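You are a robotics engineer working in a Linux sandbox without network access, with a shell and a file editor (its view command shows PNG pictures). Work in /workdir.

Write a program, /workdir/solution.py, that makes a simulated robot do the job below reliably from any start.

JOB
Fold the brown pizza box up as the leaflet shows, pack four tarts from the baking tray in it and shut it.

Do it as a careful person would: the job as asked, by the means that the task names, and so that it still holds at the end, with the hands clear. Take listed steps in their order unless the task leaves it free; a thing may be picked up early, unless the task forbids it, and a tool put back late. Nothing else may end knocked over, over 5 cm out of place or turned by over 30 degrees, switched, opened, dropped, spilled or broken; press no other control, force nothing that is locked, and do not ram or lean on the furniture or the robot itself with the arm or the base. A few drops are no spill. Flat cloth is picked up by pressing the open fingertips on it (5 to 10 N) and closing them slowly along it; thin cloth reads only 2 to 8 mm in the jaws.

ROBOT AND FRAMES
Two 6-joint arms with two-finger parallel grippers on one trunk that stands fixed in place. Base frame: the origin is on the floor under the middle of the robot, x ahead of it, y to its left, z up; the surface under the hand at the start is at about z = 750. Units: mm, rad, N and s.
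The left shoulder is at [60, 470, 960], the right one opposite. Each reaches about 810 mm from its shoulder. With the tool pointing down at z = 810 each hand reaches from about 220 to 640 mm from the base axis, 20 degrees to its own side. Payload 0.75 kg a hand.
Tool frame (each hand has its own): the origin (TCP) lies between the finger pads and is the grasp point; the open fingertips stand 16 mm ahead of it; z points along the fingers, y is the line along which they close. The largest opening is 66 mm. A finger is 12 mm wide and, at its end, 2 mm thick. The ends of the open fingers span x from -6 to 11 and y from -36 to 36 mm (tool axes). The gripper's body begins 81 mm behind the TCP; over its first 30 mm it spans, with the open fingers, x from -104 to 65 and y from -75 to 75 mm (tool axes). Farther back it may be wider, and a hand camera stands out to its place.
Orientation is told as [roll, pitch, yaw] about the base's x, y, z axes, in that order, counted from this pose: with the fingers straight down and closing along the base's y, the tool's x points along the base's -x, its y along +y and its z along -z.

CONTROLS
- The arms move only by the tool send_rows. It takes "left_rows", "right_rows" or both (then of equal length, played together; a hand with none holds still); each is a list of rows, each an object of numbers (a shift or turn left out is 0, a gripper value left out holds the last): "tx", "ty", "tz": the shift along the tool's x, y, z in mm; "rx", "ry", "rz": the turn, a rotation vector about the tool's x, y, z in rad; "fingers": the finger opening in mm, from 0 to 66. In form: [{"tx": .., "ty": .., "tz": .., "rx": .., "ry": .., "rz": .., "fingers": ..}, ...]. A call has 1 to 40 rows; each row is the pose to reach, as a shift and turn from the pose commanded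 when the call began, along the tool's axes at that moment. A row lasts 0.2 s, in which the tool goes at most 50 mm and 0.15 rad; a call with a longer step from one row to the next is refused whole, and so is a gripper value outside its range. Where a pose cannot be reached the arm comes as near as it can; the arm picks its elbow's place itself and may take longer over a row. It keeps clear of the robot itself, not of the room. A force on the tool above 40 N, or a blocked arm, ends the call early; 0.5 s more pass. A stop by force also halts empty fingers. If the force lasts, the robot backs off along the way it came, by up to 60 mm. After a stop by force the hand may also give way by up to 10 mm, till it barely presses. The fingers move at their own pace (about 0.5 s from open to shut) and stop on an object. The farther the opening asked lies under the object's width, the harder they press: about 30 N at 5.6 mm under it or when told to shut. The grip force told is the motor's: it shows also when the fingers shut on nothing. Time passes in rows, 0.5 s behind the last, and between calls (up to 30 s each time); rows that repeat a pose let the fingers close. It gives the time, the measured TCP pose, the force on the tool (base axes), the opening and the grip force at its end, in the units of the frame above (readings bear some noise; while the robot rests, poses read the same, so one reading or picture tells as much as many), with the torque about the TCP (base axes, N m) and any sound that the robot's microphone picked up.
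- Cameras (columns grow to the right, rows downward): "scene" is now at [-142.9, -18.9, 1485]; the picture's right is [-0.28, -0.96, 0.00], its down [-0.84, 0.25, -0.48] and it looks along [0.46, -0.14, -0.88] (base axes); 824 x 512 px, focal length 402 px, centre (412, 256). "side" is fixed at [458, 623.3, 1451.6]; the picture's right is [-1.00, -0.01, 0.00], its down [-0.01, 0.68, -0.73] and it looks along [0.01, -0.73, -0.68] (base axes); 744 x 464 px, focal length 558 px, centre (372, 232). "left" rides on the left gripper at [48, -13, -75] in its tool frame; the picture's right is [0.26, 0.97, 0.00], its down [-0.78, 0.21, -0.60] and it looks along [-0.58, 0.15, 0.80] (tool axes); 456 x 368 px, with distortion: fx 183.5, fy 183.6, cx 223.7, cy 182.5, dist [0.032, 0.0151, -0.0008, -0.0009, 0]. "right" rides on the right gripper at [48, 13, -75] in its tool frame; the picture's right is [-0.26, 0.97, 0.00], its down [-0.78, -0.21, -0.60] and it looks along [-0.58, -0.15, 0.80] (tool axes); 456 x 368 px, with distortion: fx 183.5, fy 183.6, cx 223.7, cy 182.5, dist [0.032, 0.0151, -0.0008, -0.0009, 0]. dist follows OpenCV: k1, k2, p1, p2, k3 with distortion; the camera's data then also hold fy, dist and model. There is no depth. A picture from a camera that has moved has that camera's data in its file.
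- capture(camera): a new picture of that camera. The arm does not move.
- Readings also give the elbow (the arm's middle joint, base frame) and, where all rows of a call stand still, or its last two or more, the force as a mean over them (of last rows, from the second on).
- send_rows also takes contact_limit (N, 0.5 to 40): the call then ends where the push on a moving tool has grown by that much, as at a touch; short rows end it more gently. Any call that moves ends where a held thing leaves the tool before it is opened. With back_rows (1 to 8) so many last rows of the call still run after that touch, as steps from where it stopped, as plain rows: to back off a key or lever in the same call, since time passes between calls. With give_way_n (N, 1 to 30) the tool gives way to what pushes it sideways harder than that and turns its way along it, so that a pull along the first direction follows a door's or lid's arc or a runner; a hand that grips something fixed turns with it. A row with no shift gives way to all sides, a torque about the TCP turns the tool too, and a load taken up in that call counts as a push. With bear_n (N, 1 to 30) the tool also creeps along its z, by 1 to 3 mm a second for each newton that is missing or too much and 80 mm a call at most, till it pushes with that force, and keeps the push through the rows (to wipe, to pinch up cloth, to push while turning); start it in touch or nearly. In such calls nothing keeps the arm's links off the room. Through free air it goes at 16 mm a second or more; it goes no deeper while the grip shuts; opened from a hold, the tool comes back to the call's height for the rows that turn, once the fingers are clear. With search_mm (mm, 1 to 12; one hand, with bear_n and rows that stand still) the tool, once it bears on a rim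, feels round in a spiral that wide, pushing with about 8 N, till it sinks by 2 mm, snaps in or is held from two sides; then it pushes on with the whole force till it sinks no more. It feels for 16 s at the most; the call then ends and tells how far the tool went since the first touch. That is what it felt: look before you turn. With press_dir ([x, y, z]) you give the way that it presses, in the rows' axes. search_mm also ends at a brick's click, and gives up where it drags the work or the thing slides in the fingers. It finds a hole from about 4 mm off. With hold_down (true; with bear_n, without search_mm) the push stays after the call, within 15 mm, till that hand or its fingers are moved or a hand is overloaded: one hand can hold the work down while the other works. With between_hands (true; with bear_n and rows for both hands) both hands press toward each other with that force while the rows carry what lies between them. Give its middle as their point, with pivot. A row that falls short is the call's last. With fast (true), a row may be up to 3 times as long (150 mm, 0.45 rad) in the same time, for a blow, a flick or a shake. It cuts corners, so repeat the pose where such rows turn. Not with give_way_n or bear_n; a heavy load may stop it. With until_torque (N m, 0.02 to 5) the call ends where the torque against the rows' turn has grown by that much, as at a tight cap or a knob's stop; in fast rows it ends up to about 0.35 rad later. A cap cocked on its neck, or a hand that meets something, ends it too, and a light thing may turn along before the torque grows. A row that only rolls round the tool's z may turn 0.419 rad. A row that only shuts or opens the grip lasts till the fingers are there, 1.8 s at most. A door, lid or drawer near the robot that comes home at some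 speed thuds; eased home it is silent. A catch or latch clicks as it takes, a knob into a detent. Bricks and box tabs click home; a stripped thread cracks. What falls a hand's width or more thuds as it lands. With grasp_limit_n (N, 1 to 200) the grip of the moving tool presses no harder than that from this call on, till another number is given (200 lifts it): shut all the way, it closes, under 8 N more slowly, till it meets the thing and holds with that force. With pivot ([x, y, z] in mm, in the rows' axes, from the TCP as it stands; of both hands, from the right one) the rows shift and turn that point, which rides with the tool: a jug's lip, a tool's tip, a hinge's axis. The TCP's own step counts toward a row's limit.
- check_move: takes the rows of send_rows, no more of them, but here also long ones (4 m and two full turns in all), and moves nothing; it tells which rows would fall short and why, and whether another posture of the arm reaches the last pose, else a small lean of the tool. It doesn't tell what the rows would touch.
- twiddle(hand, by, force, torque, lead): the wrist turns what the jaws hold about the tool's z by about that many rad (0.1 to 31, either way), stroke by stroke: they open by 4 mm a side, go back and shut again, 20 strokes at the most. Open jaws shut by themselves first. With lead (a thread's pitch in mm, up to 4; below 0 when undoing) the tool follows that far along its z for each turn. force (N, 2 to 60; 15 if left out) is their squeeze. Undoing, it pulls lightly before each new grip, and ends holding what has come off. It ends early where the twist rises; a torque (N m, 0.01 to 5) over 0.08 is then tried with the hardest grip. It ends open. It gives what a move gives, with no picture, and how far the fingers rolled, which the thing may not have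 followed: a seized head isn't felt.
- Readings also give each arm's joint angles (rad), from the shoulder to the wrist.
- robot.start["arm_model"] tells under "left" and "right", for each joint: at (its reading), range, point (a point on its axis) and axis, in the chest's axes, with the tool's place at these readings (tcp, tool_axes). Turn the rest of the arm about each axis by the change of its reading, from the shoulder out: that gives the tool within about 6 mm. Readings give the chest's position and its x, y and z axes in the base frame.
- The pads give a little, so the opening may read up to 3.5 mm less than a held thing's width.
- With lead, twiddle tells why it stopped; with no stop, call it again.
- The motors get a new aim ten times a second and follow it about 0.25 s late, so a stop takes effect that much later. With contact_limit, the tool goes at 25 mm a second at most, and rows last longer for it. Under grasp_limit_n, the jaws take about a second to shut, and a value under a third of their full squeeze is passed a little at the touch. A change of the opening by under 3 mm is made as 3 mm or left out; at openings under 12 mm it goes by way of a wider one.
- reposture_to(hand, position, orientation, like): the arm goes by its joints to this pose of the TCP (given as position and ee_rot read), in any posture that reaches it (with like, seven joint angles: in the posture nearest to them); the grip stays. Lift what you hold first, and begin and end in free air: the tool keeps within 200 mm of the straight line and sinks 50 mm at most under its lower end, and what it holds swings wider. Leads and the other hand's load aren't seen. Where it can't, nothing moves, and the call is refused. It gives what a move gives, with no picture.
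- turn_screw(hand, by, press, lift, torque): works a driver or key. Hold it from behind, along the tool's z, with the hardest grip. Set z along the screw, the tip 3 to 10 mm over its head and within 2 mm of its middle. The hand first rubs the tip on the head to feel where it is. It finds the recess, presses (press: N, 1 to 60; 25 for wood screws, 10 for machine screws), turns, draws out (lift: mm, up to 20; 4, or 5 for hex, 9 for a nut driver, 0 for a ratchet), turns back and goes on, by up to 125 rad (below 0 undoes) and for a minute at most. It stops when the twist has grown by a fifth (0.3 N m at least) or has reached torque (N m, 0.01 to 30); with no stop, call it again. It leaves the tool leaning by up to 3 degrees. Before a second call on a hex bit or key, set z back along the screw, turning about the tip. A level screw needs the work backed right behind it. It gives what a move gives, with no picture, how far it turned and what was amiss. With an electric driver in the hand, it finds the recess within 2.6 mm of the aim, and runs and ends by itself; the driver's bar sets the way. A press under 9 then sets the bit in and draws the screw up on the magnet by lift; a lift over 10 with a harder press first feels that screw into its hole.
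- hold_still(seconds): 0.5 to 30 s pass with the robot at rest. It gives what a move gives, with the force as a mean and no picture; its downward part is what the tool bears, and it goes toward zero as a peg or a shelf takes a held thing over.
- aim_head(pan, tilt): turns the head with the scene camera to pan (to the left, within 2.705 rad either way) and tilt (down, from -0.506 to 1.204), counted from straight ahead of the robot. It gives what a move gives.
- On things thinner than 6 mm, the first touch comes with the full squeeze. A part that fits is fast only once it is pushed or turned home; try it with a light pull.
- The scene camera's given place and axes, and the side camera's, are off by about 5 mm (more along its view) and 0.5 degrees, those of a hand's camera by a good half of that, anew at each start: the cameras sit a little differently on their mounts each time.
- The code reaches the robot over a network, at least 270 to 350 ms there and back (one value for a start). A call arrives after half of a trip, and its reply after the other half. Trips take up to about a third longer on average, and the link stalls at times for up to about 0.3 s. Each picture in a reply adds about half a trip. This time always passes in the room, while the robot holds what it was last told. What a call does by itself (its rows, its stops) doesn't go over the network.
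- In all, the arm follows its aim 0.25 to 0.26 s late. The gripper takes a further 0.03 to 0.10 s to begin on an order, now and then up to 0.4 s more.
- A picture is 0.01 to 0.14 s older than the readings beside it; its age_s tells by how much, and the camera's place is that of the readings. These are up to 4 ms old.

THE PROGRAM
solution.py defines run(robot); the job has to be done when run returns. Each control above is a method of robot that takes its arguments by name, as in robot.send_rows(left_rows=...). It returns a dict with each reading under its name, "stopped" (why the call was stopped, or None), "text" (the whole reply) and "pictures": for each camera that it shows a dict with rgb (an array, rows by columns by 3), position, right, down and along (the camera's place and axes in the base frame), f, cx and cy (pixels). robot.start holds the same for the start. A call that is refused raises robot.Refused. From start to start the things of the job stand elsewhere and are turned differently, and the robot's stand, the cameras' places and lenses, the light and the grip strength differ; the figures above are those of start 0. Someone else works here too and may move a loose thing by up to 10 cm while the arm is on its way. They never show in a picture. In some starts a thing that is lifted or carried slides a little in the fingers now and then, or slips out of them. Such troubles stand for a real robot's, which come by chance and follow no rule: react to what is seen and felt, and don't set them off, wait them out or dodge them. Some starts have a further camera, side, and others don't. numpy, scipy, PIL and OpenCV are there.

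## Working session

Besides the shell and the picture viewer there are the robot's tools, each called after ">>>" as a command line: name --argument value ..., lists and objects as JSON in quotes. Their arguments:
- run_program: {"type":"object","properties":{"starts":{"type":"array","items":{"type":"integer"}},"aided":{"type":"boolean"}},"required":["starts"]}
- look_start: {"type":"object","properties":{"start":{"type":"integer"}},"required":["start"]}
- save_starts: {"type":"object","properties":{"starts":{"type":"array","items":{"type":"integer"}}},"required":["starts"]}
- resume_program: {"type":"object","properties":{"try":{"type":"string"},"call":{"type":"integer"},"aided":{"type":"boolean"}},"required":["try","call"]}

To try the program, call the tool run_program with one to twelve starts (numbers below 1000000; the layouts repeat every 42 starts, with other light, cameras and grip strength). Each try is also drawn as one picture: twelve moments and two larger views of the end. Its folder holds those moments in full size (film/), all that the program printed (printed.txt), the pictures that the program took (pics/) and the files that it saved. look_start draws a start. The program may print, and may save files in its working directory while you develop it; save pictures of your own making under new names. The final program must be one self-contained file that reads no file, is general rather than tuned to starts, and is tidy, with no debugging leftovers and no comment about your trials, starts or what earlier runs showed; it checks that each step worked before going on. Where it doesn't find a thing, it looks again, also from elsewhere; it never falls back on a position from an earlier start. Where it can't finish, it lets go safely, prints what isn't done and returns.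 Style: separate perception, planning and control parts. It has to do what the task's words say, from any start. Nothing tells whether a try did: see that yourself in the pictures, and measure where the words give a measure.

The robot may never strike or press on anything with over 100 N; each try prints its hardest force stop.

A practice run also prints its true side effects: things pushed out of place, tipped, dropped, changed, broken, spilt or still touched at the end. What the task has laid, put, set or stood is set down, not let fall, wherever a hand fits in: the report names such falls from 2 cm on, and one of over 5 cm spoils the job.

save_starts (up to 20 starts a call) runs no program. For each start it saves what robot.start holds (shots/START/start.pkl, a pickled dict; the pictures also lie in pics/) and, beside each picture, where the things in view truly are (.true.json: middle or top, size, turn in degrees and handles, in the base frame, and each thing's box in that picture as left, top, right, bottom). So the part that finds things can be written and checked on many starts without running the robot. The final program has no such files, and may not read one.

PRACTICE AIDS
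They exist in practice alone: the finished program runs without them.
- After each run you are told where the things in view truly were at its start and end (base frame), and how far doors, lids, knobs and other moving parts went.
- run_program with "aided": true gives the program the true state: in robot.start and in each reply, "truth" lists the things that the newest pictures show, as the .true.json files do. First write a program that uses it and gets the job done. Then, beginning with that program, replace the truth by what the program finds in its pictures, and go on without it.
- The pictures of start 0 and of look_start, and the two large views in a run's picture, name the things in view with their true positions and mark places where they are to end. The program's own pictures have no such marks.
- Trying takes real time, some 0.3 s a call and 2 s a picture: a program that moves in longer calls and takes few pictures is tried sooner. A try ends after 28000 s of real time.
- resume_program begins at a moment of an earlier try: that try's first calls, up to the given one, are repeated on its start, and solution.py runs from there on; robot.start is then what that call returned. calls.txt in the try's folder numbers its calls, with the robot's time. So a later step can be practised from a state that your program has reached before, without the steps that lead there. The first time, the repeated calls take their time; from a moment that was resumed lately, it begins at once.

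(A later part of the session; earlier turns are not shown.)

>>> run_program --starts '[524,423,526,530,531,532,533,534,535]' --aided true

```text
start 524: the program ran to its end; ended at 1864 s after 715 calls; force stops 0; side effects: none; picture: runs/096_start524/film.png
truly, at the start (base frame, mm): brown pizza box middle [403.0, -201.0, 751.0], turned 153.0 degrees; tart middle [370.0, 91.0, 764.0], turned 28.0 degrees; brown pizza box inside top [402.0, -203.0, 753.0], turned 153.0 degrees; tart middle [331.0, 165.0, 764.0], turned 128.0 degrees; tart middle [445.0, 130.0, 764.0], turned 78.0 degrees; tart middle [406.0, 204.0, 764.0], turned 178.0 degrees; baking tray middle [388.0, 147.0, 754.0], turned 28.0 degrees; brown pizza box right side middle [304.0, -151.0, 751.0], turned to 0.0 degrees (shut 90.0, open 0.0); brown pizza box right front ear middle [358.0, -46.0, 751.0], turned to -0.0 degrees (shut 90.0, open 0.0); brown pizza box back wall middle [350.0, -304.0, 751.0], turned to -0.0 degrees (shut 90.0, open 0.0); brown pizza box inner wall middle [480.0, -50.0, 751.0], turned to 0.0 degrees (shut 90.0, open 0.0); brown pizza box right back ear middle [252.0, -253.0, 751.0], turned to 0.0 degrees (shut 90.0, open 0.0); brown pizza box front wall middle [456.0, -98.0, 751.0], turned to -0.0 degrees (shut 90.0, open 0.0); brown pizza box left side middle [502.0, -252.0, 751.0], turned to 0.0 degrees (shut 90.0, open 0.0); brown pizza box wall top middle [468.0, -74.0, 751.0], turned to -0.0 degrees (shut 90.0, open 0.0); brown pizza box left back ear middle [449.0, -354.0, 751.0], turned to 0.0 degrees (shut 90.0, open 0.0)
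truly, at the end (base frame, mm): brown pizza box middle [359.0, -196.0, 751.0], turned 179.0 degrees; tart middle [331.0, -219.0, 763.0], turned 12.0 degrees; brown pizza box inside top [359.0, -198.0, 753.0], turned 179.0 degrees; tart middle [385.0, -222.0, 763.0], turned -162.0 degrees; tart middle [394.0, -158.0, 763.0], turned 52.0 degrees; tart middle [331.0, -156.0, 763.0], turned 147.0 degrees; red towel middle [366.0, 440.0, 771.0], its own corners [[396.0, 491.0, 751.0], [410.0, 377.0, 751.0], [364.0, 402.0, 787.0], [339.0, 546.0, 751.0]], 27% lying open; baking tray middle [388.0, 147.0, 754.0], turned 28.0 degrees; brown pizza box right back ear middle [299.0, -284.0, 776.0], turned to 89.5 degrees (shut 90.0, open 0.0); brown pizza box back wall middle [358.0, -289.0, 776.0], turned to 88.2 degrees (shut 90.0, open 0.0); brown pizza box left back ear middle [418.0, -285.0, 776.0], turned to 89.5 degrees (shut 90.0, open 0.0)
truly, parts that move: brown pizza box right side turns from 90 (shut) to 0 (open) degrees: 0 at the start, 0 to 144.3 on the way, 89.8 at the end; brown pizza box right front ear turns from 90 (shut) to 0 (open) degrees: -0 at the start, -22.7 to 149.1 on the way, 89.6 at the end; brown pizza box back wall turns from 90 (shut) to 0 (open) degrees: -0 at the start, -5.3 to 91.3 on the way, 88.2 at the end; brown pizza box inner wall turns from 90 (shut) to 0 (open) degrees: 0 at the start, -0.6 to 152.7 on the way, 88.3 at the end; brown pizza box right back ear turns from 90 (shut) to 0 (open) degrees: 0 at the start, -22.7 to 149.3 on the way, 89.5 at the end; brown pizza box front wall turns from 90 (shut) to 0 (open) degrees: -0 at the start, -0.2 to 90.6 on the way, 89.4 at the end; brown pizza box left side turns from 90 (shut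) to 0 (open) degrees: 0 at the start, 0 to 140.8 on the way, 89.6 at the end; brown pizza box wall top turns from 90 (shut) to 0 (open) degrees: -0 at the start, -0.2 to 95.1 on the way, 91.2 at the end

start 423: the program ran to its end; ended at 1948 s after 756 calls; force stops 0; side effects: none; picture: runs/096_start423/film.png
truly, at the start (base frame, mm): brown pizza box middle [511.0, -267.0, 751.0], turned 166.0 degrees; tart middle [624.0, 110.0, 764.0], turned -25.0 degrees; brown pizza box inside top [510.0, -269.0, 753.0], turned 166.0 degrees; tart middle [555.0, 158.0, 764.0], turned -125.0 degrees; tart middle [506.0, 90.0, 764.0], turned -75.0 degrees; tart middle [575.0, 41.0, 764.0], turned 25.0 degrees; brown pizza box right side middle [404.0, -240.0, 751.0], turned to 0.0 degrees (shut 90.0, open 0.0); brown pizza box right front ear middle [433.0, -126.0, 751.0], turned to -0.0 degrees (shut 90.0, open 0.0); brown pizza box right back ear middle [375.0, -352.0, 751.0], turned to 0.0 degrees (shut 90.0, open 0.0); brown pizza box front wall middle [540.0, -155.0, 751.0], turned to -0.0 degrees (shut 90.0, open 0.0); brown pizza box back wall middle [482.0, -380.0, 751.0], turned to -0.0 degrees (shut 90.0, open 0.0); brown pizza box wall top middle [546.0, -129.0, 751.0], turned to -0.0 degrees (shut 90.0, open 0.0); red towel middle [416.0, 440.0, 771.0], its own corners [[446.0, 491.0, 751.0], [460.0, 377.0, 751.0], [414.0, 402.0, 787.0], [389.0, 546.0, 751.0]], 27% lying open; brown pizza box inner wall middle [553.0, -103.0, 751.0], turned to 0.0 degrees (shut 90.0, open 0.0); brown pizza box right lid wing middle [356.0, -465.0, 751.0], turned to 0.0 degrees (shut 90.0, open 0.0); brown pizza box left side middle [618.0, -295.0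, 751.0], turned to 0.0 degrees (shut 90.0, open 0.0)
truly, at the end (base frame, mm): brown pizza box middle [365.0, -186.0, 751.0], turned 175.0 degrees; tart middle [332.0, -207.0, 763.0], turned -107.0 degrees; brown pizza box inside top [365.0, -188.0, 753.0], turned 175.0 degrees; tart middle [393.0, -215.0, 763.0], turned 83.0 degrees; tart middle [403.0, -150.0, 763.0], turned -164.0 degrees; tart middle [338.0, -146.0, 763.0], turned -63.0 degrees; red towel middle [416.0, 440.0, 771.0], its own corners [[446.0, 491.0, 751.0], [460.0, 377.0, 751.0], [414.0, 402.0, 787.0], [389.0, 546.0, 751.0]], 27% lying open; brown pizza box right back ear middle [298.0, -269.0, 776.0], turned to 89.4 degrees (shut 90.0, open 0.0); brown pizza box back wall middle [357.0, -279.0, 776.0], turned to 87.3 degrees (shut 90.0, open 0.0); brown pizza box left back ear middle [417.0, -280.0, 776.0], turned to 89.4 degrees (shut 90.0, open 0.0)
truly, parts that move: brown pizza box right side turns from 90 (shut) to 0 (open) degrees: 0 at the start, 0 to 147.3 on the way, 89.6 at the end; brown pizza box right front ear turns from 90 (shut) to 0 (open) degrees: -0 at the start, -30 to 148.7 on the way, 89.6 at the end; brown pizza box right back ear turns from 90 (shut) to 0 (open) degrees: 0 at the start, -29.9 to 145.5 on the way, 89.4 at the end; brown pizza box front wall turns from 90 (shut) to 0 (open) degrees: -0 at the start, -0.7 to 91.5 on the way, 89.4 at the end; brown pizza box back wall turns from 90 (shut) to 0 (open) degrees: -0 at the start, -2.5 to 91.3 on the way, 87.3 at the end; brown pizza box wall top turns from 90 (shut) to 0 (open) degrees: -0 at the start, -0 to 95.1 on the way, 92.3 at the end; brown pizza box inner wall turns from 90 (shut) to 0 (open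) degrees: 0 at the start, 0 to 148.5 on the way, 87.3 at the end; brown pizza box right lid wing turns from 90 (shut) to 0 (open) degrees: 0 at the start, 0 to 150.5 on the way, 87.7 at the end

start 526: the program ran to its end; ended at 1696 s after 656 calls; force stops 1, the hardest at 41 N; side effects: none; picture: runs/096_start526/film.png
truly, at the start (base frame, mm): brown pizza box middle [324.0, -253.0, 751.0], turned 159.0 degrees; tart middle [325.0, 127.0, 764.0], turned 35.0 degrees; brown pizza box inside top [323.0, -254.0, 753.0], turned 159.0 degrees; tart middle [277.0, 196.0, 764.0], turned 135.0 degrees; tart middle [394.0, 175.0, 764.0], turned 85.0 degrees; tart middle [346.0, 244.0, 764.0], turned -175.0 degrees; brown pizza box front wall middle [366.0, -145.0, 751.0], turned to -0.0 degrees (shut 90.0, open 0.0); brown pizza box wall top middle [376.0, -119.0, 751.0], turned to -0.0 degrees (shut 90.0, open 0.0); brown pizza box right front ear middle [263.0, -103.0, 751.0], turned to -0.0 degrees (shut 90.0, open 0.0); brown pizza box inner wall middle [386.0, -94.0, 751.0], turned to 0.0 degrees (shut 90.0, open 0.0); brown pizza box right side middle [221.0, -213.0, 751.0], turned to 0.0 degrees (shut 90.0, open 0.0); baking tray middle [335.0, 186.0, 754.0], turned 35.0 degrees; brown pizza box left front ear middle [469.0, -183.0, 751.0], turned to -0.0 degrees (shut 90.0, open 0.0); brown pizza box left side middle [427.0, -293.0, 751.0], turned to 0.0 degrees (shut 90.0, open 0.0); brown pizza box back wall middle [282.0, -361.0, 751.0], turned to -0.0 degrees (shut 90.0, open 0.0); brown pizza box right back ear middle [179.0, -320.0, 751.0], turned to 0.0 degrees (shut 90.0, open 0.0)
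truly, at the end (base frame, mm): brown pizza box middle [357.0, -195.0, 751.0], turned 180.0 degrees; tart middle [327.0, -222.0, 763.0], turned 19.0 degrees; tart middle [383.0, -219.0, 763.0], turned -149.0 degrees; tart middle [392.0, -157.0, 763.0], turned 57.0 degrees; tart middle [329.0, -157.0, 763.0], turned 155.0 degrees; red towel middle [316.0, 440.0, 771.0], its own corners [[346.0, 491.0, 751.0], [360.0, 377.0, 751.0], [314.0, 402.0, 787.0], [289.0, 546.0, 751.0]], 27% lying open; baking tray middle [335.0, 186.0, 754.0], turned 35.0 degrees; brown pizza box back wall middle [357.0, -287.0, 776.0], turned to 88.0 degrees (shut 90.0, open 0.0); brown pizza box left back ear middle [416.0, -283.0, 776.0], turned to 89.4 degrees (shut 90.0, open 0.0)
truly, parts that move: brown pizza box front wall turns from 90 (shut) to 0 (open) degrees: -0 at the start, -0.2 to 90.6 on the way, 89.4 at the end; brown pizza box wall top turns from 90 (shut) to 0 (open) degrees: -0 at the start, -0.1 to 95.1 on the way, 90.8 at the end; brown pizza box right front ear turns from 90 (shut) to 0 (open) degrees: -0 at the start, -11.1 to 149.4 on the way, 89.6 at the end; brown pizza box inner wall turns from 90 (shut) to 0 (open) degrees: 0 at the start, -0.1 to 155.1 on the way, 88.8 at the end; brown pizza box right side turns from 90 (shut) to 0 (open) degrees: 0 at the start, 0 to 139.8 on the way, 90.2 at the end; brown pizza box left front ear turns from 90 (shut) to 0 (open) degrees: -0 at the start, -8.3 to 143.1 on the way, 89.6 at the end; brown pizza box left side turns from 90 (shut) to 0 (open) degrees: 0 at the start, 0 to 140.1 on the way, 89.6 at the end; brown pizza box back wall turns from 90 (shut) to 0 (open) degrees: -0 at the start, -3.3 to 90.6 on the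 way, 88 at the end

start 530: the program ran to its end; ended at 1973 s after 787 calls; force stops 1, the hardest at 40 N; side effects: none; picture: runs/096_start530/film.png
truly, at the start (base frame, mm): brown pizza box middle [349.0, -212.0, 751.0], turned -175.0 degrees; tart middle [395.0, 207.0, 764.0], turned 159.0 degrees; brown pizza box inside top [349.0, -214.0, 753.0], turned -175.0 degrees; tart middle [364.0, 129.0, 764.0], turned -101.0 degrees; tart middle [316.0, 238.0, 764.0], turned -151.0 degrees; tart middle [286.0, 159.0, 764.0], turned -51.0 degrees; brown pizza box front wall middle [338.0, -97.0, 751.0], turned to -0.0 degrees (shut 90.0, open 0.0); baking tray middle [340.0, 183.0, 754.0], turned 159.0 degrees; brown pizza box wall top middle [335.0, -69.0, 751.0], turned to -0.0 degrees (shut 90.0, open 0.0); brown pizza box right front ear middle [228.0, -105.0, 751.0], turned to -0.0 degrees (shut 90.0, open 0.0); brown pizza box inner wall middle [333.0, -43.0, 751.0], turned to 0.0 degrees (shut 90.0, open 0.0); brown pizza box right side middle [239.0, -222.0, 751.0], turned to 0.0 degrees (shut 90.0, open 0.0); brown pizza box left front ear middle [448.0, -84.0, 751.0], turned to -0.0 degrees (shut 90.0, open 0.0); brown pizza box left side middle [459.0, -201.0, 751.0], turned to 0.0 degrees (shut 90.0, open 0.0); brown pizza box back wall middle [360.0, -327.0, 751.0], turned to -0.0 degrees (shut 90.0, open 0.0); brown pizza box right back ear middle [250.0, -337.0, 751.0], turned to 0.0 degrees (shut 90.0, open 0.0)
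truly, at the end (base frame, mm): brown pizza box middle [360.0, -197.0, 751.0], turned -180.0 degrees; tart middle [331.0, -221.0, 763.0], turned -61.0 degrees; brown pizza box inside top [360.0, -199.0, 753.0], turned -180.0 degrees; tart middle [389.0, -223.0, 763.0], turned -32.0 degrees; tart middle [389.0, -161.0, 763.0], turned -177.0 degrees; tart middle [330.0, -159.0, 763.0], turned 128.0 degrees; red towel middle [316.0, 490.0, 771.0], its own corners [[346.0, 541.0, 751.0], [360.0, 427.0, 751.0], [314.0, 452.0, 787.0], [289.0, 596.0, 751.0]], 27% lying open; baking tray middle [340.0, 183.0, 754.0], turned 159.0 degrees; brown pizza box right back ear middle [301.0, -286.0, 775.0], turned to 89.4 degrees (shut 90.0, open 0.0); brown pizza box back wall middle [360.0, -290.0, 776.0], turned to 87.5 degrees (shut 90.0, open 0.0); brown pizza box left back ear middle [420.0, -286.0, 776.0], turned to 89.4 degrees (shut 90.0, open 0.0)
truly, parts that move: brown pizza box front wall turns from 90 (shut) to 0 (open) degrees: -0 at the start, -1.1 to 90.7 on the way, 89.4 at the end; brown pizza box wall top turns from 90 (shut) to 0 (open) degrees: -0 at the start, -0.1 to 95.1 on the way, 91.7 at the end; brown pizza box right front ear turns from 90 (shut) to 0 (open) degrees: -0 at the start, -20.1 to 149.2 on the way, 89.6 at the end; brown pizza box inner wall turns from 90 (shut) to 0 (open) degrees: 0 at the start, -0.1 to 145.6 on the way, 87.7 at the end; brown pizza box right side turns from 90 (shut) to 0 (open) degrees: 0 at the start, 0 to 143.3 on the way, 90.4 at the end; brown pizza box left front ear turns from 90 (shut) to 0 (open) degrees: -0 at the start, -3.5 to 149.8 on the way, 89.6 at the end; brown pizza box left side turns from 90 (shut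) to 0 (open) degrees: 0 at the start, 0 to 136.9 on the way, 89.6 at the end; brown pizza box back wall turns from 90 (shut) to 0 (open) degrees: -0 at the start, -3.1 to 90.5 on the way, 87.5 at the end

start 531: the program ran to its end; ended at 1862 s after 706 calls; force stops 1, the hardest at 41 N; side effects: none; picture: runs/096_start531/film.png
truly, at the start (base frame, mm): brown pizza box middle [396.0, -201.0, 751.0], turned 161.0 degrees; tart middle [385.0, 120.0, 764.0], turned -67.0 degrees; brown pizza box inside top [395.0, -203.0, 753.0], turned 161.0 degrees; tart middle [436.0, 187.0, 764.0], turned -167.0 degrees; tart middle [503.0, 136.0, 764.0], turned 143.0 degrees; tart middle [452.0, 69.0, 764.0], turned -117.0 degrees; brown pizza box right side middle [292.0, -165.0, 751.0], turned to 0.0 degrees (shut 90.0, open 0.0); brown pizza box front wall middle [434.0, -92.0, 751.0], turned to -0.0 degrees (shut 90.0, open 0.0); brown pizza box wall top middle [443.0, -66.0, 751.0], turned to -0.0 degrees (shut 90.0, open 0.0); brown pizza box back wall middle [358.0, -311.0, 751.0], turned to -0.0 degrees (shut 90.0, open 0.0); brown pizza box right front ear middle [330.0, -54.0, 751.0], turned to -0.0 degrees (shut 90.0, open 0.0); brown pizza box left side middle [501.0, -238.0, 751.0], turned to 0.0 degrees (shut 90.0, open 0.0); brown pizza box inner wall middle [452.0, -41.0, 751.0], turned to 0.0 degrees (shut 90.0, open 0.0); brown pizza box right back ear middle [254.0, -274.0, 751.0], turned to 0.0 degrees (shut 90.0, open 0.0); brown pizza box left front ear middle [539.0, -127.0, 751.0], turned to -0.0 degrees (shut 90.0, open 0.0); brown pizza box left back ear middle [462.0, -347.0, 751.0], turned to 0.0 degrees (shut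 90.0, open 0.0)
truly, at the end (base frame, mm): brown pizza box middle [372.0, -199.0, 751.0], turned 179.0 degrees; tart middle [341.0, -225.0, 763.0], turned -138.0 degrees; brown pizza box inside top [372.0, -201.0, 753.0], turned 179.0 degrees; tart middle [404.0, -231.0, 763.0], turned 5.0 degrees; tart middle [405.0, -163.0, 763.0], turned 114.0 degrees; tart middle [343.0, -162.0, 763.0], turned 164.0 degrees; red towel middle [366.0, 440.0, 771.0], its own corners [[396.0, 491.0, 751.0], [410.0, 377.0, 751.0], [364.0, 402.0, 787.0], [339.0, 546.0, 751.0]], 27% lying open; brown pizza box right back ear middle [311.0, -287.0, 775.0], turned to 89.4 degrees (shut 90.0, open 0.0); baking tray middle [444.0, 128.0, 754.0], turned 143.0 degrees; brown pizza box back wall middle [370.0, -292.0, 776.0], turned to 87.5 degrees (shut 90.0, open 0.0); brown pizza box left back ear middle [430.0, -289.0, 776.0], turned to 89.4 degrees (shut 90.0, open 0.0)
truly, parts that move: brown pizza box right side turns from 90 (shut) to 0 (open) degrees: 0 at the start, 0 to 141.8 on the way, 90.2 at the end; brown pizza box front wall turns from 90 (shut) to 0 (open) degrees: -0 at the start, -0.6 to 90.6 on the way, 89.4 at the end; brown pizza box wall top turns from 90 (shut) to 0 (open) degrees: -0 at the start, -0.1 to 95.1 on the way, 91.7 at the end; brown pizza box back wall turns from 90 (shut) to 0 (open) degrees: -0 at the start, -2 to 90.5 on the way, 87.5 at the end; brown pizza box right front ear turns from 90 (shut) to 0 (open) degrees: -0 at the start, -16 to 148.8 on the way, 89.6 at the end; brown pizza box left side turns from 90 (shut) to 0 (open) degrees: 0 at the start, 0 to 138.1 on the way, 89.6 at the end; brown pizza box inner wall turns from 90 (shut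) to 0 (open) degrees: 0 at the start, -0.1 to 149.1 on the way, 87.8 at the end; brown pizza box right back ear turns from 90 (shut) to 0 (open) degrees: 0 at the start, -16 to 149.5 on the way, 89.4 at the end

start 532: the program ran to its end; ended at 1869 s after 770 calls; force stops 0; side effects: none; picture: runs/096_start532/film.png
truly, at the start (base frame, mm): brown pizza box middle [346.0, -267.0, 751.0], turned -169.0 degrees; tart middle [450.0, 19.0, 764.0], turned 168.0 degrees; brown pizza box inside top [347.0, -268.0, 753.0], turned -169.0 degrees; tart middle [482.0, 97.0, 764.0], turned -142.0 degrees; tart middle [560.0, 65.0, 764.0], turned 118.0 degrees; tart middle [528.0, -13.0, 764.0], turned 68.0 degrees; brown pizza box left side middle [455.0, -245.0, 751.0], turned to 0.0 degrees (shut 90.0, open 0.0); brown pizza box left front ear middle [432.0, -130.0, 751.0], turned to -0.0 degrees (shut 90.0, open 0.0); brown pizza box front wall middle [324.0, -153.0, 751.0], turned to -0.0 degrees (shut 90.0, open 0.0); brown pizza box left back ear middle [477.0, -359.0, 751.0], turned to 0.0 degrees (shut 90.0, open 0.0); brown pizza box wall top middle [319.0, -126.0, 751.0], turned to -0.0 degrees (shut 90.0, open 0.0); brown pizza box back wall middle [369.0, -380.0, 751.0], turned to -0.0 degrees (shut 90.0, open 0.0); brown pizza box inner wall middle [314.0, -100.0, 751.0], turned to 0.0 degrees (shut 90.0, open 0.0); brown pizza box right side middle [238.0, -288.0, 751.0], turned to 0.0 degrees (shut 90.0, open 0.0); brown pizza box right front ear middle [216.0, -173.0, 751.0], turned to -0.0 degrees (shut 90.0, open 0.0); brown pizza box right back ear middle [260.0, -401.0, 751.0], turned to 0.0 degrees (shut 90.0, open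 0.0)
truly, at the end (base frame, mm): brown pizza box middle [365.0, -208.0, 751.0], turned 175.0 degrees; tart middle [334.0, -230.0, 763.0], turned 144.0 degrees; brown pizza box inside top [365.0, -209.0, 753.0], turned 175.0 degrees; tart middle [389.0, -237.0, 763.0], turned 134.0 degrees; tart middle [400.0, -173.0, 763.0], turned -174.0 degrees; tart middle [338.0, -169.0, 763.0], turned 85.0 degrees; red towel middle [366.0, 390.0, 771.0], its own corners [[396.0, 441.0, 751.0], [410.0, 327.0, 751.0], [364.0, 352.0, 787.0], [339.0, 496.0, 751.0]], 27% lying open; brown pizza box back wall middle [358.0, -300.0, 776.0], turned to 87.3 degrees (shut 90.0, open 0.0); brown pizza box right back ear middle [299.0, -291.0, 775.0], turned to 89.4 degrees (shut 90.0, open 0.0); brown pizza box left back ear middle [417.0, -301.0, 776.0], turned to 89.4 degrees (shut 90.0, open 0.0); brown pizza box lid middle [364.0, -215.0, 800.0], turned to 92.6 degrees (shut 90.0, open 0.0)
truly, parts that move: brown pizza box left side turns from 90 (shut) to 0 (open) degrees: 0 at the start, 0 to 140.1 on the way, 89.5 at the end; brown pizza box left front ear turns from 90 (shut) to 0 (open) degrees: -0 at the start, -11.6 to 150 on the way, 89.6 at the end; brown pizza box front wall turns from 90 (shut) to 0 (open) degrees: -0 at the start, -0.5 to 90.6 on the way, 89.4 at the end; brown pizza box left back ear turns from 90 (shut) to 0 (open) degrees: 0 at the start, -11.6 to 151.1 on the way, 89.4 at the end; brown pizza box wall top turns from 90 (shut) to 0 (open) degrees: -0 at the start, -0 to 95.2 on the way, 92.4 at the end; brown pizza box back wall turns from 90 (shut) to 0 (open) degrees: -0 at the start, -2.1 to 90.5 on the way, 87.3 at the end; brown pizza box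 inner wall turns from 90 (shut) to 0 (open) degrees: 0 at the start, 0 to 144 on the way, 86.8 at the end; brown pizza box right side turns from 90 (shut) to 0 (open) degrees: 0 at the start, 0 to 141.9 on the way, 90 at the end

start 533: the program ran to its end; ended at 1677 s after 642 calls; force stops 0; side effects: none; picture: runs/096_start533/film.png
truly, at the start (base frame, mm): brown pizza box middle [449.0, -225.0, 751.0], turned 175.0 degrees; tart middle [372.0, 142.0, 764.0], turned -151.0 degrees; brown pizza box inside top [449.0, -226.0, 753.0], turned 175.0 degrees; tart middle [420.0, 33.0, 764.0], turned -101.0 degrees; tart middle [450.0, 112.0, 764.0], turned 159.0 degrees; tart middle [342.0, 64.0, 764.0], turned -51.0 degrees; brown pizza box right side middle [339.0, -216.0, 751.0], turned to 0.0 degrees (shut 90.0, open 0.0); brown pizza box right front ear middle [349.0, -99.0, 751.0], turned to -0.0 degrees (shut 90.0, open 0.0); brown pizza box front wall middle [459.0, -109.0, 751.0], turned to -0.0 degrees (shut 90.0, open 0.0); brown pizza box right back ear middle [330.0, -331.0, 751.0], turned to 0.0 degrees (shut 90.0, open 0.0); brown pizza box wall top middle [461.0, -82.0, 751.0], turned to -0.0 degrees (shut 90.0, open 0.0); brown pizza box back wall middle [440.0, -340.0, 751.0], turned to -0.0 degrees (shut 90.0, open 0.0); brown pizza box inner wall middle [463.0, -55.0, 751.0], turned to 0.0 degrees (shut 90.0, open 0.0); brown pizza box left side middle [560.0, -234.0, 751.0], turned to 0.0 degrees (shut 90.0, open 0.0); baking tray middle [396.0, 88.0, 754.0], turned 159.0 degrees; brown pizza box left front ear middle [569.0, -117.0, 751.0], turned to -0.0 degrees (shut 90.0, open 0.0)
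truly, at the end (base frame, mm): brown pizza box middle [354.0, -202.0, 751.0], turned 176.0 degrees; tart middle [317.0, -227.0, 763.0], turned -71.0 degrees; brown pizza box inside top [354.0, -204.0, 753.0], turned 176.0 degrees; tart middle [382.0, -234.0, 763.0], turned -23.0 degrees; tart middle [382.0, -173.0, 763.0], turned 174.0 degrees; tart middle [318.0, -167.0, 763.0], turned 119.0 degrees; red towel middle [366.0, 390.0, 771.0], its own corners [[396.0, 441.0, 751.0], [410.0, 327.0, 751.0], [364.0, 352.0, 787.0], [339.0, 496.0, 751.0]], 27% lying open; brown pizza box right back ear middle [289.0, -287.0, 776.0], turned to 89.4 degrees (shut 90.0, open 0.0); brown pizza box back wall middle [348.0, -295.0, 776.0], turned to 87.6 degrees (shut 90.0, open 0.0); brown pizza box left back ear middle [408.0, -295.0, 776.0], turned to 89.4 degrees (shut 90.0, open 0.0); baking tray middle [396.0, 88.0, 754.0], turned 159.0 degrees
truly, parts that move: brown pizza box right side turns from 90 (shut) to 0 (open) degrees: 0 at the start, 0 to 145.9 on the way, 89.8 at the end; brown pizza box right front ear turns from 90 (shut) to 0 (open) degrees: -0 at the start, -27.1 to 148.6 on the way, 89.6 at the end; brown pizza box front wall turns from 90 (shut) to 0 (open) degrees: -0 at the start, -0.2 to 90.6 on the way, 89.4 at the end; brown pizza box right back ear turns from 90 (shut) to 0 (open) degrees: 0 at the start, -27.1 to 148.1 on the way, 89.4 at the end; brown pizza box wall top turns from 90 (shut) to 0 (open) degrees: -0 at the start, -0 to 95.1 on the way, 91.3 at the end; brown pizza box back wall turns from 90 (shut) to 0 (open) degrees: -0 at the start, -3.3 to 90.6 on the way, 87.6 at the end; brown pizza box inner wall turns from 90 (shut) to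 0 (open) degrees: 0 at the start, -0.1 to 155.5 on the way, 88.4 at the end; brown pizza box left side turns from 90 (shut) to 0 (open) degrees: 0 at the start, 0 to 139.7 on the way, 89.5 at the end

start 534: the program ran to its end; ended at 375 s after 156 calls; force stops 4, the hardest at 40 N; side effects: tart box is still touched; tart box left side is still touched; picture: runs/096_start534/film.png
truly, at the start (base frame, mm): brown pizza box middle [475.0, -316.0, 751.0], turned -175.0 degrees; tart middle [397.0, 14.0, 764.0], turned 122.0 degrees; brown pizza box inside top [475.0, -318.0, 753.0], turned -175.0 degrees; tart middle [475.0, 46.0, 764.0], turned 172.0 degrees; tart middle [507.0, -31.0, 764.0], turned 72.0 degrees; tart middle [429.0, -64.0, 764.0], turned 22.0 degrees; brown pizza box back wall middle [485.0, -431.0, 751.0], turned to -0.0 degrees (shut 90.0, open 0.0); brown pizza box right back ear middle [375.0, -440.0, 751.0], turned to 0.0 degrees (shut 90.0, open 0.0); brown pizza box right side middle [365.0, -325.0, 751.0], turned to 0.0 degrees (shut 90.0, open 0.0); brown pizza box lid middle [494.0, -541.0, 751.0], turned to 0.0 degrees (shut 90.0, open 0.0); brown pizza box right lid wing middle [394.0, -553.0, 751.0], turned to 0.0 degrees (shut 90.0, open 0.0); brown pizza box left back ear middle [595.0, -421.0, 751.0], turned to 0.0 degrees (shut 90.0, open 0.0); brown pizza box left side middle [585.0, -307.0, 751.0], turned to 0.0 degrees (shut 90.0, open 0.0); baking tray middle [452.0, -9.0, 754.0], turned 22.0 degrees; brown pizza box left lid wing middle [595.0, -536.0, 751.0], turned to 0.0 degrees (shut 90.0, open 0.0); brown pizza box front wall middle [465.0, -200.0, 751.0], turned to -0.0 degrees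 (shut 90.0, open 0.0)
truly, at the end (base frame, mm): brown pizza box middle [444.0, -338.0, 751.0], turned -180.0 degrees; tart middle [397.0, 14.0, 764.0], turned 122.0 degrees; brown pizza box inside top [444.0, -339.0, 753.0], turned -180.0 degrees; tart middle [475.0, 46.0, 764.0], turned 172.0 degrees; tart middle [507.0, -31.0, 764.0], turned 72.0 degrees; tart middle [429.0, -64.0, 764.0], turned 22.0 degrees; brown pizza box left side middle [539.0, -338.0, 774.0], turned to 70.5 degrees (shut 90.0, open 0.0); brown pizza box left front ear middle [539.0, -220.0, 774.0], turned to 0.2 degrees (shut 90.0, open 0.0); brown pizza box left back ear middle [539.0, -453.0, 774.0], turned to 0.3 degrees (shut 90.0, open 0.0); brown pizza box front wall middle [444.0, -222.0, 752.0], turned to 0.6 degrees (shut 90.0, open 0.0); brown pizza box back wall middle [444.0, -454.0, 752.0], turned to 0.1 degrees (shut 90.0, open 0.0); brown pizza box wall top middle [444.0, -195.0, 752.0], turned to -0.1 degrees (shut 90.0, open 0.0); brown pizza box right side middle [356.0, -338.0, 776.0], turned to 84.6 degrees (shut 90.0, open 0.0); brown pizza box inner wall middle [444.0, -168.0, 752.0], turned to -0.0 degrees (shut 90.0, open 0.0); brown pizza box right front ear middle [351.0, -221.0, 775.0], turned to -8.6 degrees (shut 90.0, open 0.0); brown pizza box right back ear middle [352.0, -453.0, 775.0], turned to -8.8 degrees (shut 90.0, open 0.0)
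truly, parts that move: brown pizza box back wall turns from 90 (shut) to 0 (open) degrees: -0 at the start, -0.3 to 0.2 on the way, 0.1 at the end; brown pizza box right back ear turns from 90 (shut) to 0 (open) degrees: 0 at the start, -21.3 to 0.1 on the way, -8.8 at the end; brown pizza box right side turns from 90 (shut) to 0 (open) degrees: 0 at the start, 0 to 143.8 on the way, 84.6 at the end; brown pizza box lid turns from 90 (shut) to 0 (open) degrees: 0 at the start, -0.1 to 0.2 on the way, -0 at the end; brown pizza box right lid wing turns from 90 (shut) to 0 (open) degrees: 0 at the start, 0 to 0.1 on the way, 0.1 at the end; brown pizza box left back ear turns from 90 (shut) to 0 (open) degrees: 0 at the start, 0 to 0.4 on the way, 0.3 at the end; brown pizza box left side turns from 90 (shut) to 0 (open) degrees: 0 at the start, 0 to 71.5 on the way, 70.5 at the end; brown pizza box left lid wing turns from 90 (shut) to 0 (open) degrees: 0 at the start, 0 to 0 on the way, 0 at the end

start 535: the program ran to its end; ended at 2009 s after 764 calls; force stops 1, the hardest at 40 N; side effects: none; picture: runs/096_start535/film.png
truly, at the start (base frame, mm): brown pizza box middle [406.0, -250.0, 751.0], turned 160.0 degrees; tart middle [334.0, 27.0, 764.0], turned -77.0 degrees; brown pizza box inside top [405.0, -251.0, 753.0], turned 160.0 degrees; tart middle [247.0, 107.0, 764.0], turned -127.0 degrees; tart middle [250.0, 23.0, 764.0], turned -27.0 degrees; tart middle [331.0, 111.0, 764.0], turned -177.0 degrees; brown pizza box right side middle [301.0, -212.0, 751.0], turned to 0.0 degrees (shut 90.0, open 0.0); brown pizza box right front ear middle [341.0, -102.0, 751.0], turned to -0.0 degrees (shut 90.0, open 0.0);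 baking tray middle [290.0, 67.0, 754.0], turned -177.0 degrees; brown pizza box right back ear middle [263.0, -321.0, 751.0], turned to 0.0 degrees (shut 90.0, open 0.0); brown pizza box front wall middle [445.0, -141.0, 751.0], turned to -0.0 degrees (shut 90.0, open 0.0); brown pizza box back wall middle [366.0, -359.0, 751.0], turned to -0.0 degrees (shut 90.0, open 0.0); brown pizza box wall top middle [454.0, -115.0, 751.0], turned to -0.0 degrees (shut 90.0, open 0.0); brown pizza box left side middle [510.0, -287.0, 751.0], turned to 0.0 degrees (shut 90.0, open 0.0); brown pizza box inner wall middle [463.0, -90.0, 751.0], turned to 0.0 degrees (shut 90.0, open 0.0); brown pizza box left front ear middle [549.0, -177.0, 751.0], turned to -0.0 degrees (shut 90.0, open 0.0)
truly, at the end (base frame, mm): brown pizza box middle [346.0, -197.0, 751.0], turned 179.0 degrees; tart middle [315.0, -223.0, 763.0], turned -52.0 degrees; brown pizza box inside top [346.0, -198.0, 753.0], turned 179.0 degrees; tart middle [372.0, -226.0, 763.0], turned -4.0 degrees; tart middle [376.0, -164.0, 763.0], turned -154.0 degrees; tart middle [317.0, -160.0, 763.0], turned 144.0 degrees; red towel middle [316.0, 390.0, 771.0], its own corners [[346.0, 441.0, 751.0], [360.0, 327.0, 751.0], [314.0, 352.0, 787.0], [289.0, 496.0, 751.0]], 27% lying open; brown pizza box right back ear middle [285.0, -284.0, 776.0], turned to 89.4 degrees (shut 90.0, open 0.0); brown pizza box back wall middle [344.0, -289.0, 776.0], turned to 87.5 degrees (shut 90.0, open 0.0); brown pizza box left back ear middle [404.0, -286.0, 776.0], turned to 89.4 degrees (shut 90.0, open 0.0); baking tray middle [290.0, 67.0, 754.0], turned -177.0 degrees; square bowl middle [730.0, 334.0, 922.0], turned -85.0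 degrees
truly, parts that move: brown pizza box right side turns from 90 (shut) to 0 (open) degrees: 0 at the start, 0 to 141.7 on the way, 89.8 at the end; brown pizza box right front ear turns from 90 (shut) to 0 (open) degrees: -0 at the start, -14.9 to 149.4 on the way, 89.6 at the end; brown pizza box right back ear turns from 90 (shut) to 0 (open) degrees: 0 at the start, -14.8 to 149.4 on the way, 89.4 at the end; brown pizza box front wall turns from 90 (shut) to 0 (open) degrees: -0 at the start, -0.2 to 90.6 on the way, 89.4 at the end; brown pizza box back wall turns from 90 (shut) to 0 (open) degrees: -0 at the start, -6.4 to 90.5 on the way, 87.5 at the end; brown pizza box wall top turns from 90 (shut) to 0 (open) degrees: -0 at the start, -0.1 to 95.1 on the way, 91.7 at the end; brown pizza box left side turns from 90 (shut) to 0 (open) degrees: 0 at the start, 0 to 137.5 on the way, 89.6 at the end; brown pizza box inner wall turns from 90 (shut) to 0 (open) degrees: 0 at the start, 0 to 150.8 on the way, 88 at the end
```

```bash
cd /workdir; for d in runs/096_*; do echo == $d; grep "LID\|again\|GAVE\|Trouble" $d/out.txt | head -20; done
```

```text
== runs/096_start423
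  LID after [87.2, 91.5, 87.7, -1, -1]
  LID +10 [87.2, 91.5, 87.7, -1, -1]
  LID +30 [87.2, 91.5, 87.7, -1, -1]
  LID +30 [87.2, 91.5, 87.7, -1, -1]
740 again tip [-24 -59 39] err [-4 -1 -1] F [-1 -2 2] w66 g0
  LID pressed [87.3, 91.9, 87.1, 87.8, 87.9]
  LID held [87.3, 92.0, 87.0, 87.7, 87.9]
  LID released [87.3, 92.1, 87.0, -1, -1]
  LID +10 [87.3, 92.1, 87.0, -1, -1]
  LID +30 [87.3, 92.1, 87.0, -1, -1]
  LID +30 [87.3, 92.1, 87.0, -1, -1]
== runs/096_start524
  LID after [87.7, 94.3, 85.3, -1, -1]
  LID +10 [87.7, 94.3, 85.3, -1, -1]
  LID +30 [87.7, 94.3, 85.3, -1, -1]
  LID +30 [87.7, 94.3, 85.3, -1, -1]
698 again tip [-20 -62 37] err [-0 -4 -3] F [-3 -3 8] w66 g0
  LID pressed [90.5, 91.7, -1, 87.8, -1]
  LID held [90.5, 91.7, -1, 87.8, -1]
  LID released [88.2, 94.0, 85.4, -1, -1]
  LID +10 [88.2, 94.0, 85.4, -1, -1]
  LID +30 [88.2, 94.0, 85.4, -1, -1]
  LID +30 [88.2, 94.0, 85.4, -1, -1]
== runs/096_start526
  LID after [87.5, 94.6, 84.9, -1, -1]
  LID +10 [87.5, 94.6, 84.9, -1, -1]
  LID +30 [87.5, 94.6, 84.9, -1, -1]
  LID +30 [87.5, 94.6, 84.9, -1, -1]
641 again tip [-23 -60 38] err [-3 -2 -2] F [-0 -2 5] w66 g0
  LID pressed [90.5, 91.7, -1, 87.9, 87.8]
  LID held [90.5, 91.7, -1, 87.9, 87.8]
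  LID released [88.0, 94.2, 85.1, -1, -1]
  LID +10 [88.0, 94.2, 85.1, -1, -1]
  LID +30 [88.0, 94.2, 85.1, -1, -1]
  LID +30 [88.0, 94.2, 85.1, -1, -1]
== runs/096_start530
  LID after [87.5, 94.7, 84.7, -1, -1]
  LID +10 [87.5, 94.7, 84.7, -1, -1]
  LID +30 [87.5, 94.7, 84.7, -1, -1]
  LID +30 [87.5, 94.7, 84.7, -1, -1]
770 again tip [-27 -59 38] err [-7 -0 -2] F [-3 -2 5] w66 g0
  LID pressed [87.8, 94.4, -1, 87.9, 87.8]
  LID held [87.8, 94.4, -1, 87.9, 87.8]
  LID released [87.5, 94.7, 84.7, -1, -1]
  LID +10 [87.5, 94.7, 84.7, -1, -1]
  LID +30 [87.5, 94.7, 84.7, -1, -1]
  LID +30 [87.5, 94.7, 84.7, -1, -1]
== runs/096_start531
  LID after [87.4, 94.1, 85.5, -1, -1]
  LID +10 [87.4, 94.1, 85.5, -1, -1]
  LID +30 [87.4, 94.1, 85.5, -1, -1]
  LID +30 [87.4, 94.1, 85.5, -1, -1]
689 again tip [-25 -57 38] err [-5 1 -2] F [-1 -1 3] w66 g0
  LID pressed [88.0, 94.1, -1, 87.9, -1]
  LID held [88.0, 94.1, -1, 87.9, -1]
  LID released [87.5, 94.7, 84.5, -1, -1]
  LID +10 [87.5, 94.7, 84.5, -1, -1]
  LID +30 [87.5, 94.7, 84.5, -1, -1]
  LID +30 [87.5, 94.7, 84.5, -1, -1]
== runs/096_start532
  LID after [87.2, 91.5, 87.9, -1, -1]
  LID +10 [87.2, 91.5, 87.9, -1, -1]
  LID +30 [87.2, 91.5, 87.9, -1, -1]
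  LID +30 [87.2, 91.5, 87.9, -1, -1]
753 again tip [-24 -57 39] err [-4 1 -1] F [-1 -1 4] w66 g0
  LID pressed [87.4, 92.0, 87.5, 87.8, 87.8]
  LID held [87.4, 92.4, 87.2, 87.8, 87.8]
  LID released [87.3, 92.6, 87.0, -1, -1]
  LID +10 [87.3, 92.6, 87.0, -1, -1]
  LID +30 [87.3, 92.6, 87.0, -1, -1]
  LID +30 [87.3, 92.6, 87.0, -1, -1]
== runs/096_start533
  LID after [87.4, 93.3, 86.3, -1, -1]
  LID +10 [87.4, 93.3, 86.3, -1, -1]
  LID +30 [87.4, 93.3, 86.3, -1, -1]
  LID +30 [87.4, 93.3, 86.3, -1, -1]
623 again tip [-23 -61 38] err [-3 -3 -2] F [-3 -1 3] w66 g0
  LID pressed [87.9, 93.7, -1, 87.8, 87.9]
  LID held [87.8, 93.9, -1, 87.8, 87.9]
  LID released [87.6, 94.0, 85.1, -1, -1]
  LID +10 [87.6, 94.0, 85.1, -1, -1]
  LID +30 [87.6, 94.0, 85.1, -1, -1]
  LID +30 [87.6, 94.0, 85.1, -1, -1]
== runs/096_start534
GAVE UP
== runs/096_start535
  LID after [87.4, 94.2, 85.0, -1, -1]
  LID +10 [87.4, 94.2, 85.0, -1, -1]
  LID +30 [87.4, 94.2, 85.0, -1, -1]
  LID +30 [87.4, 94.2, 85.0, -1, -1]
745 again tip [-24 -61 38] err [-4 -2 -2] F [-1 -1 1] w66 g0
  LID pressed [87.5, 94.3, -1, 87.8, 88.1]
  LID held [87.5, 94.6, -1, 87.8, 88.1]
  LID released [87.5, 94.6, 84.4, -1, -1]
  LID +10 [87.5, 94.6, 84.4, -1, -1]
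  LID +30 [87.5, -1, 84.4, -1, -1]
  LID +30 [87.5, -1, 84.4, -1, -1]
```

```bash
cd /workdir; cat runs/096_start534/out.txt | head -150; cat dev/z7.py
```

```text
== stage 0 finding the box call 0 t0
6 scan 0.85 [470 -310 3] T[475 -316 5]
8 lookR 146/21 s1 [478 -318 3] z0 T[475 -316 5] 
10 lookR 199/13 s1 [478 -316 5] z0 T[475 -316 5] 
12 lookR 160/2 s1 [476 -316 5] z0 T[475 -316 5] 
14 lookR 107/12 s1 [475 -316 5] z0 T[475 -316 5] 
== stage 1 folding the sides call 14 t29
16 lookR 97/1 s0 [475 -313 5] z0 T[475 -316 5] 
22 nip -2.7 d5 in [-9 3] /12 out [48 -0] w57 g8 F [-1 -1 23]
24 regrip in [-9 3] /9 out [47 6] w56 g16 F [1 5 25]
25 lifted in [-9 3] /9 out [40 27] w54 g12 F [0 7 25]
28 lookR 145/22 s0 [477 -317 5] z0 T[476 -316 5] ns=16(13)
30 lookR 114/2 s0 [476 -316 5] z0 T[476 -316 5] 
34 nip d5 in [-9 2] /14 out [49 2] w58 g10 F [1 0 13]
35 swept 75 in [-13 4] /13 out [18 35] w44 g3 F [-2 12 30]
39 lookR 142/24 s1 [487 -317 5] z0 T[486 -317 5] ns=29(27)
41 lookR 105/4 s0 [486 -317 5] z0 T[486 -317 5] 
44 nip d5 in [-14 2] /18 out [44 2] w58 g10 F [0 -3 16]
   STOP 45 stopped in row 2 (right hand): the force on the tool passed its limit  [0.6, 0.4, -0.7]
Setback: the right arm was stopped in row 2 (right hand): the force on the tool passed its limit at 40 N (the readings are from after the stop); the commanded pose is now the measured one.
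46 TROUBLE the right arm was stopped in row 2 (right hand): the force on the tool passed its limit at 40 N (the readings are from after the stop); the commanded  pinch:1601 < crease:1632 < fold_sides:2038
54 scan 0.79 [476 -313 5] T[488 -318 5]
56 lookR 139/22 s1 [487 -318 5] z0 T[488 -318 5] 
58 lookR 106/3 s0 [487 -316 4] z0 T[488 -318 5] 
61 nip d5 in [-15 2] /20 out [42 2] w57 g8 F [-1 -1 15]
   STOP 62 stopped in row 19 (right hand): the force on the tool passed its limit [0.4, -1.3, 7.9]
Setback: the right arm was stopped in row 19 (right hand): the force on the tool passed its limit at 40 N (the readings are from after the stop); the commanded pose is now the measured one.
63 TROUBLE the right arm was stopped in row 19 (right hand): the force on the tool passed its limit at 40 N (the readings are from after the stop); the commanded pinch:1601 < crease:1632 < fold_sides:2038
71 scan 0.79 [501 -304 2] T[509 -317 4]
73 lookR 141/20 s1 [508 -318 4] z1 T[509 -317 4] ns=46(42)
75 lookR 95/3 s0 [509 -315 4] z0 T[509 -317 4] 
78 lookR 146/20 s0 [502 -327 5] z0 T[502 -327 5] 
80 lookR 104/3 s0 [501 -326 5] z0 T[502 -327 5] 
83 swept 156 in [-22 4] /26 out [-9 14] w16 g4 F [-0 3 25]
88 lookR 153/27 s0 [506 -328 4] z1 T[506 -328 4] ns=81(81)
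90 lookR 104/4 s0 [506 -327 4] z1 T[506 -328 4] 
93 swept 156 in [-49 4] /51 out [-22 19] w31 g5 F [1 -0 22]
98 lookR 133/42 s1 [510 -326 4] z-0 T[510 -328 4] ns=84(86) nfe=0(-9) nbe=0(-9)
100 lookR 120/37 s0 [510 -326 4] z0 T[510 -328 4] nfe=0(-9) nbe=0(-9)
104 searched -0.33 [469 -338 -0] T[469 -334 0]
104 lookR 133/50 s1 [469 -332 0] z0 T[469 -334 0] nfe=0(-9) nbe=0(-9)
106 lookR 73/0 s0 [469 -331 0] z0 T[469 -334 0] nfe=0(-9) nbe=0(-9)
119 nip -2.1 d5 in [-12 3] /12 out [49 0] w60 g9 F [1 -4 21]
121 regrip in [-15 3] /12 out [45 7] w60 g16 F [-0 8 19]
   STOP 122 stopped in row 12 (right hand): the force on the tool passed its limit [-1.8, -0.1, 4.0]
Setback: the right arm was stopped in row 12 (right hand): the force on the tool passed its limit at 40 N (the readings are from after the stop); the commanded pose is now the measured one.
123 TROUBLE the right arm was stopped in row 12 (right hand): the force on the tool passed its limit at 40 N (the readings are from after the stop); the commanded prise:1583 < crease:1629 < fold_sides:2040
131 scan 0.84 [451 -331 0] T[461 -335 0]
133 searched -0.27 [461 -335 2] T[461 -335 0]
133 lookR 131/46 s1 [461 -332 0] z0 T[461 -335 0] nfe=0(-9) nbe=0(-9) fs=10(12)
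135 lookR 74/1 s0 [462 -331 0] z0 T[461 -335 0] nfe=0(-9) nbe=0(-9)
138 nip d5 in [-12 3] /13 out [48 3] w60 g11 F [1 -2 15]
139 swept 68 in [-18 5] /13 out [16 37] w46 g2 F [0 5 15]
143 lookR 127/36 s2 [447 -339 -0] z1 T[446 -337 0] nbe=0(-9) fs=19(26)
145 lookR 127/11 s1 [447 -336 -0] z1 T[446 -337 0] nfe=0(-9) nbe=0(-9)
149 searched -0.29 [461 -334 0] T[464 -336 0]
149 lookR 134/45 s1 [463 -334 -0] z0 T[464 -336 0] nfe=0(-9) nbe=0(-9)
151 lookR 74/3 s0 [464 -332 -0] z0 T[464 -336 0] nfe=0(-9) nbe=0(-9)
154 nip d5 in [-14 3] /15 out [44 2] w58 g10 F [0 -1 17]
   STOP 155 stopped in row 12 (right hand): the force on the tool passed its limit [-1.8, 0.0, 5.7]
Setback: the right arm was stopped in row 12 (right hand): the force on the tool passed its limit at 40 N (the readings are from after the stop); the commanded pose is now the measured one.
156 TROUBLE the right arm was stopped in row 12 (right hand): the force on the tool passed its limit at 40 N (the readings are from after the stop); the commanded pinch:1601 < crease:1632 < fold_sides:2040
GAVE UP
real 230 s
def lid_log(s, tag):
    tf = {}
    for cam in ('left', 'right', 'scene'):
        s.robot.capture(camera=cam); tf |= s.robot.true_folds()
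        if 'lid' in tf and 'back' in tf: break
    print('  LID', tag, [round(tf.get(k, -1), 1) for k in ('back', 'lid', 'flap', 'near wing', 'far wing')])
_press_lid = press_lid
def press_lid(bench, flipped):
    arm = bench.right
    _press_lid(bench, flipped)
    lid_log(bench, 'after')
    for w in (10, 30, 30):
        arm.wait(w); lid_log(bench, f'+{w}')
    end = on_lid(flipped, 90, 90, 18, 0).tip
    way = [Step(shift(0, y, z) @ end) for y, z in ((0, 3), (-3, 10), (-12, 30), (-30, 70), (-40, 120))]
    arm.work(way[::-1]); arm.work(lid_press(flipped, 90, 6) + lid_press(flipped, 90, 9) * 2)
    bench.tell('again'); lid_log(bench, 'pressed')
    arm.wait(15); lid_log(bench, 'held')
    arm.work(way); lid_log(bench, 'released')
    for w in (10, 30, 30):
        arm.wait(w); lid_log(bench, f'+{w}')
```

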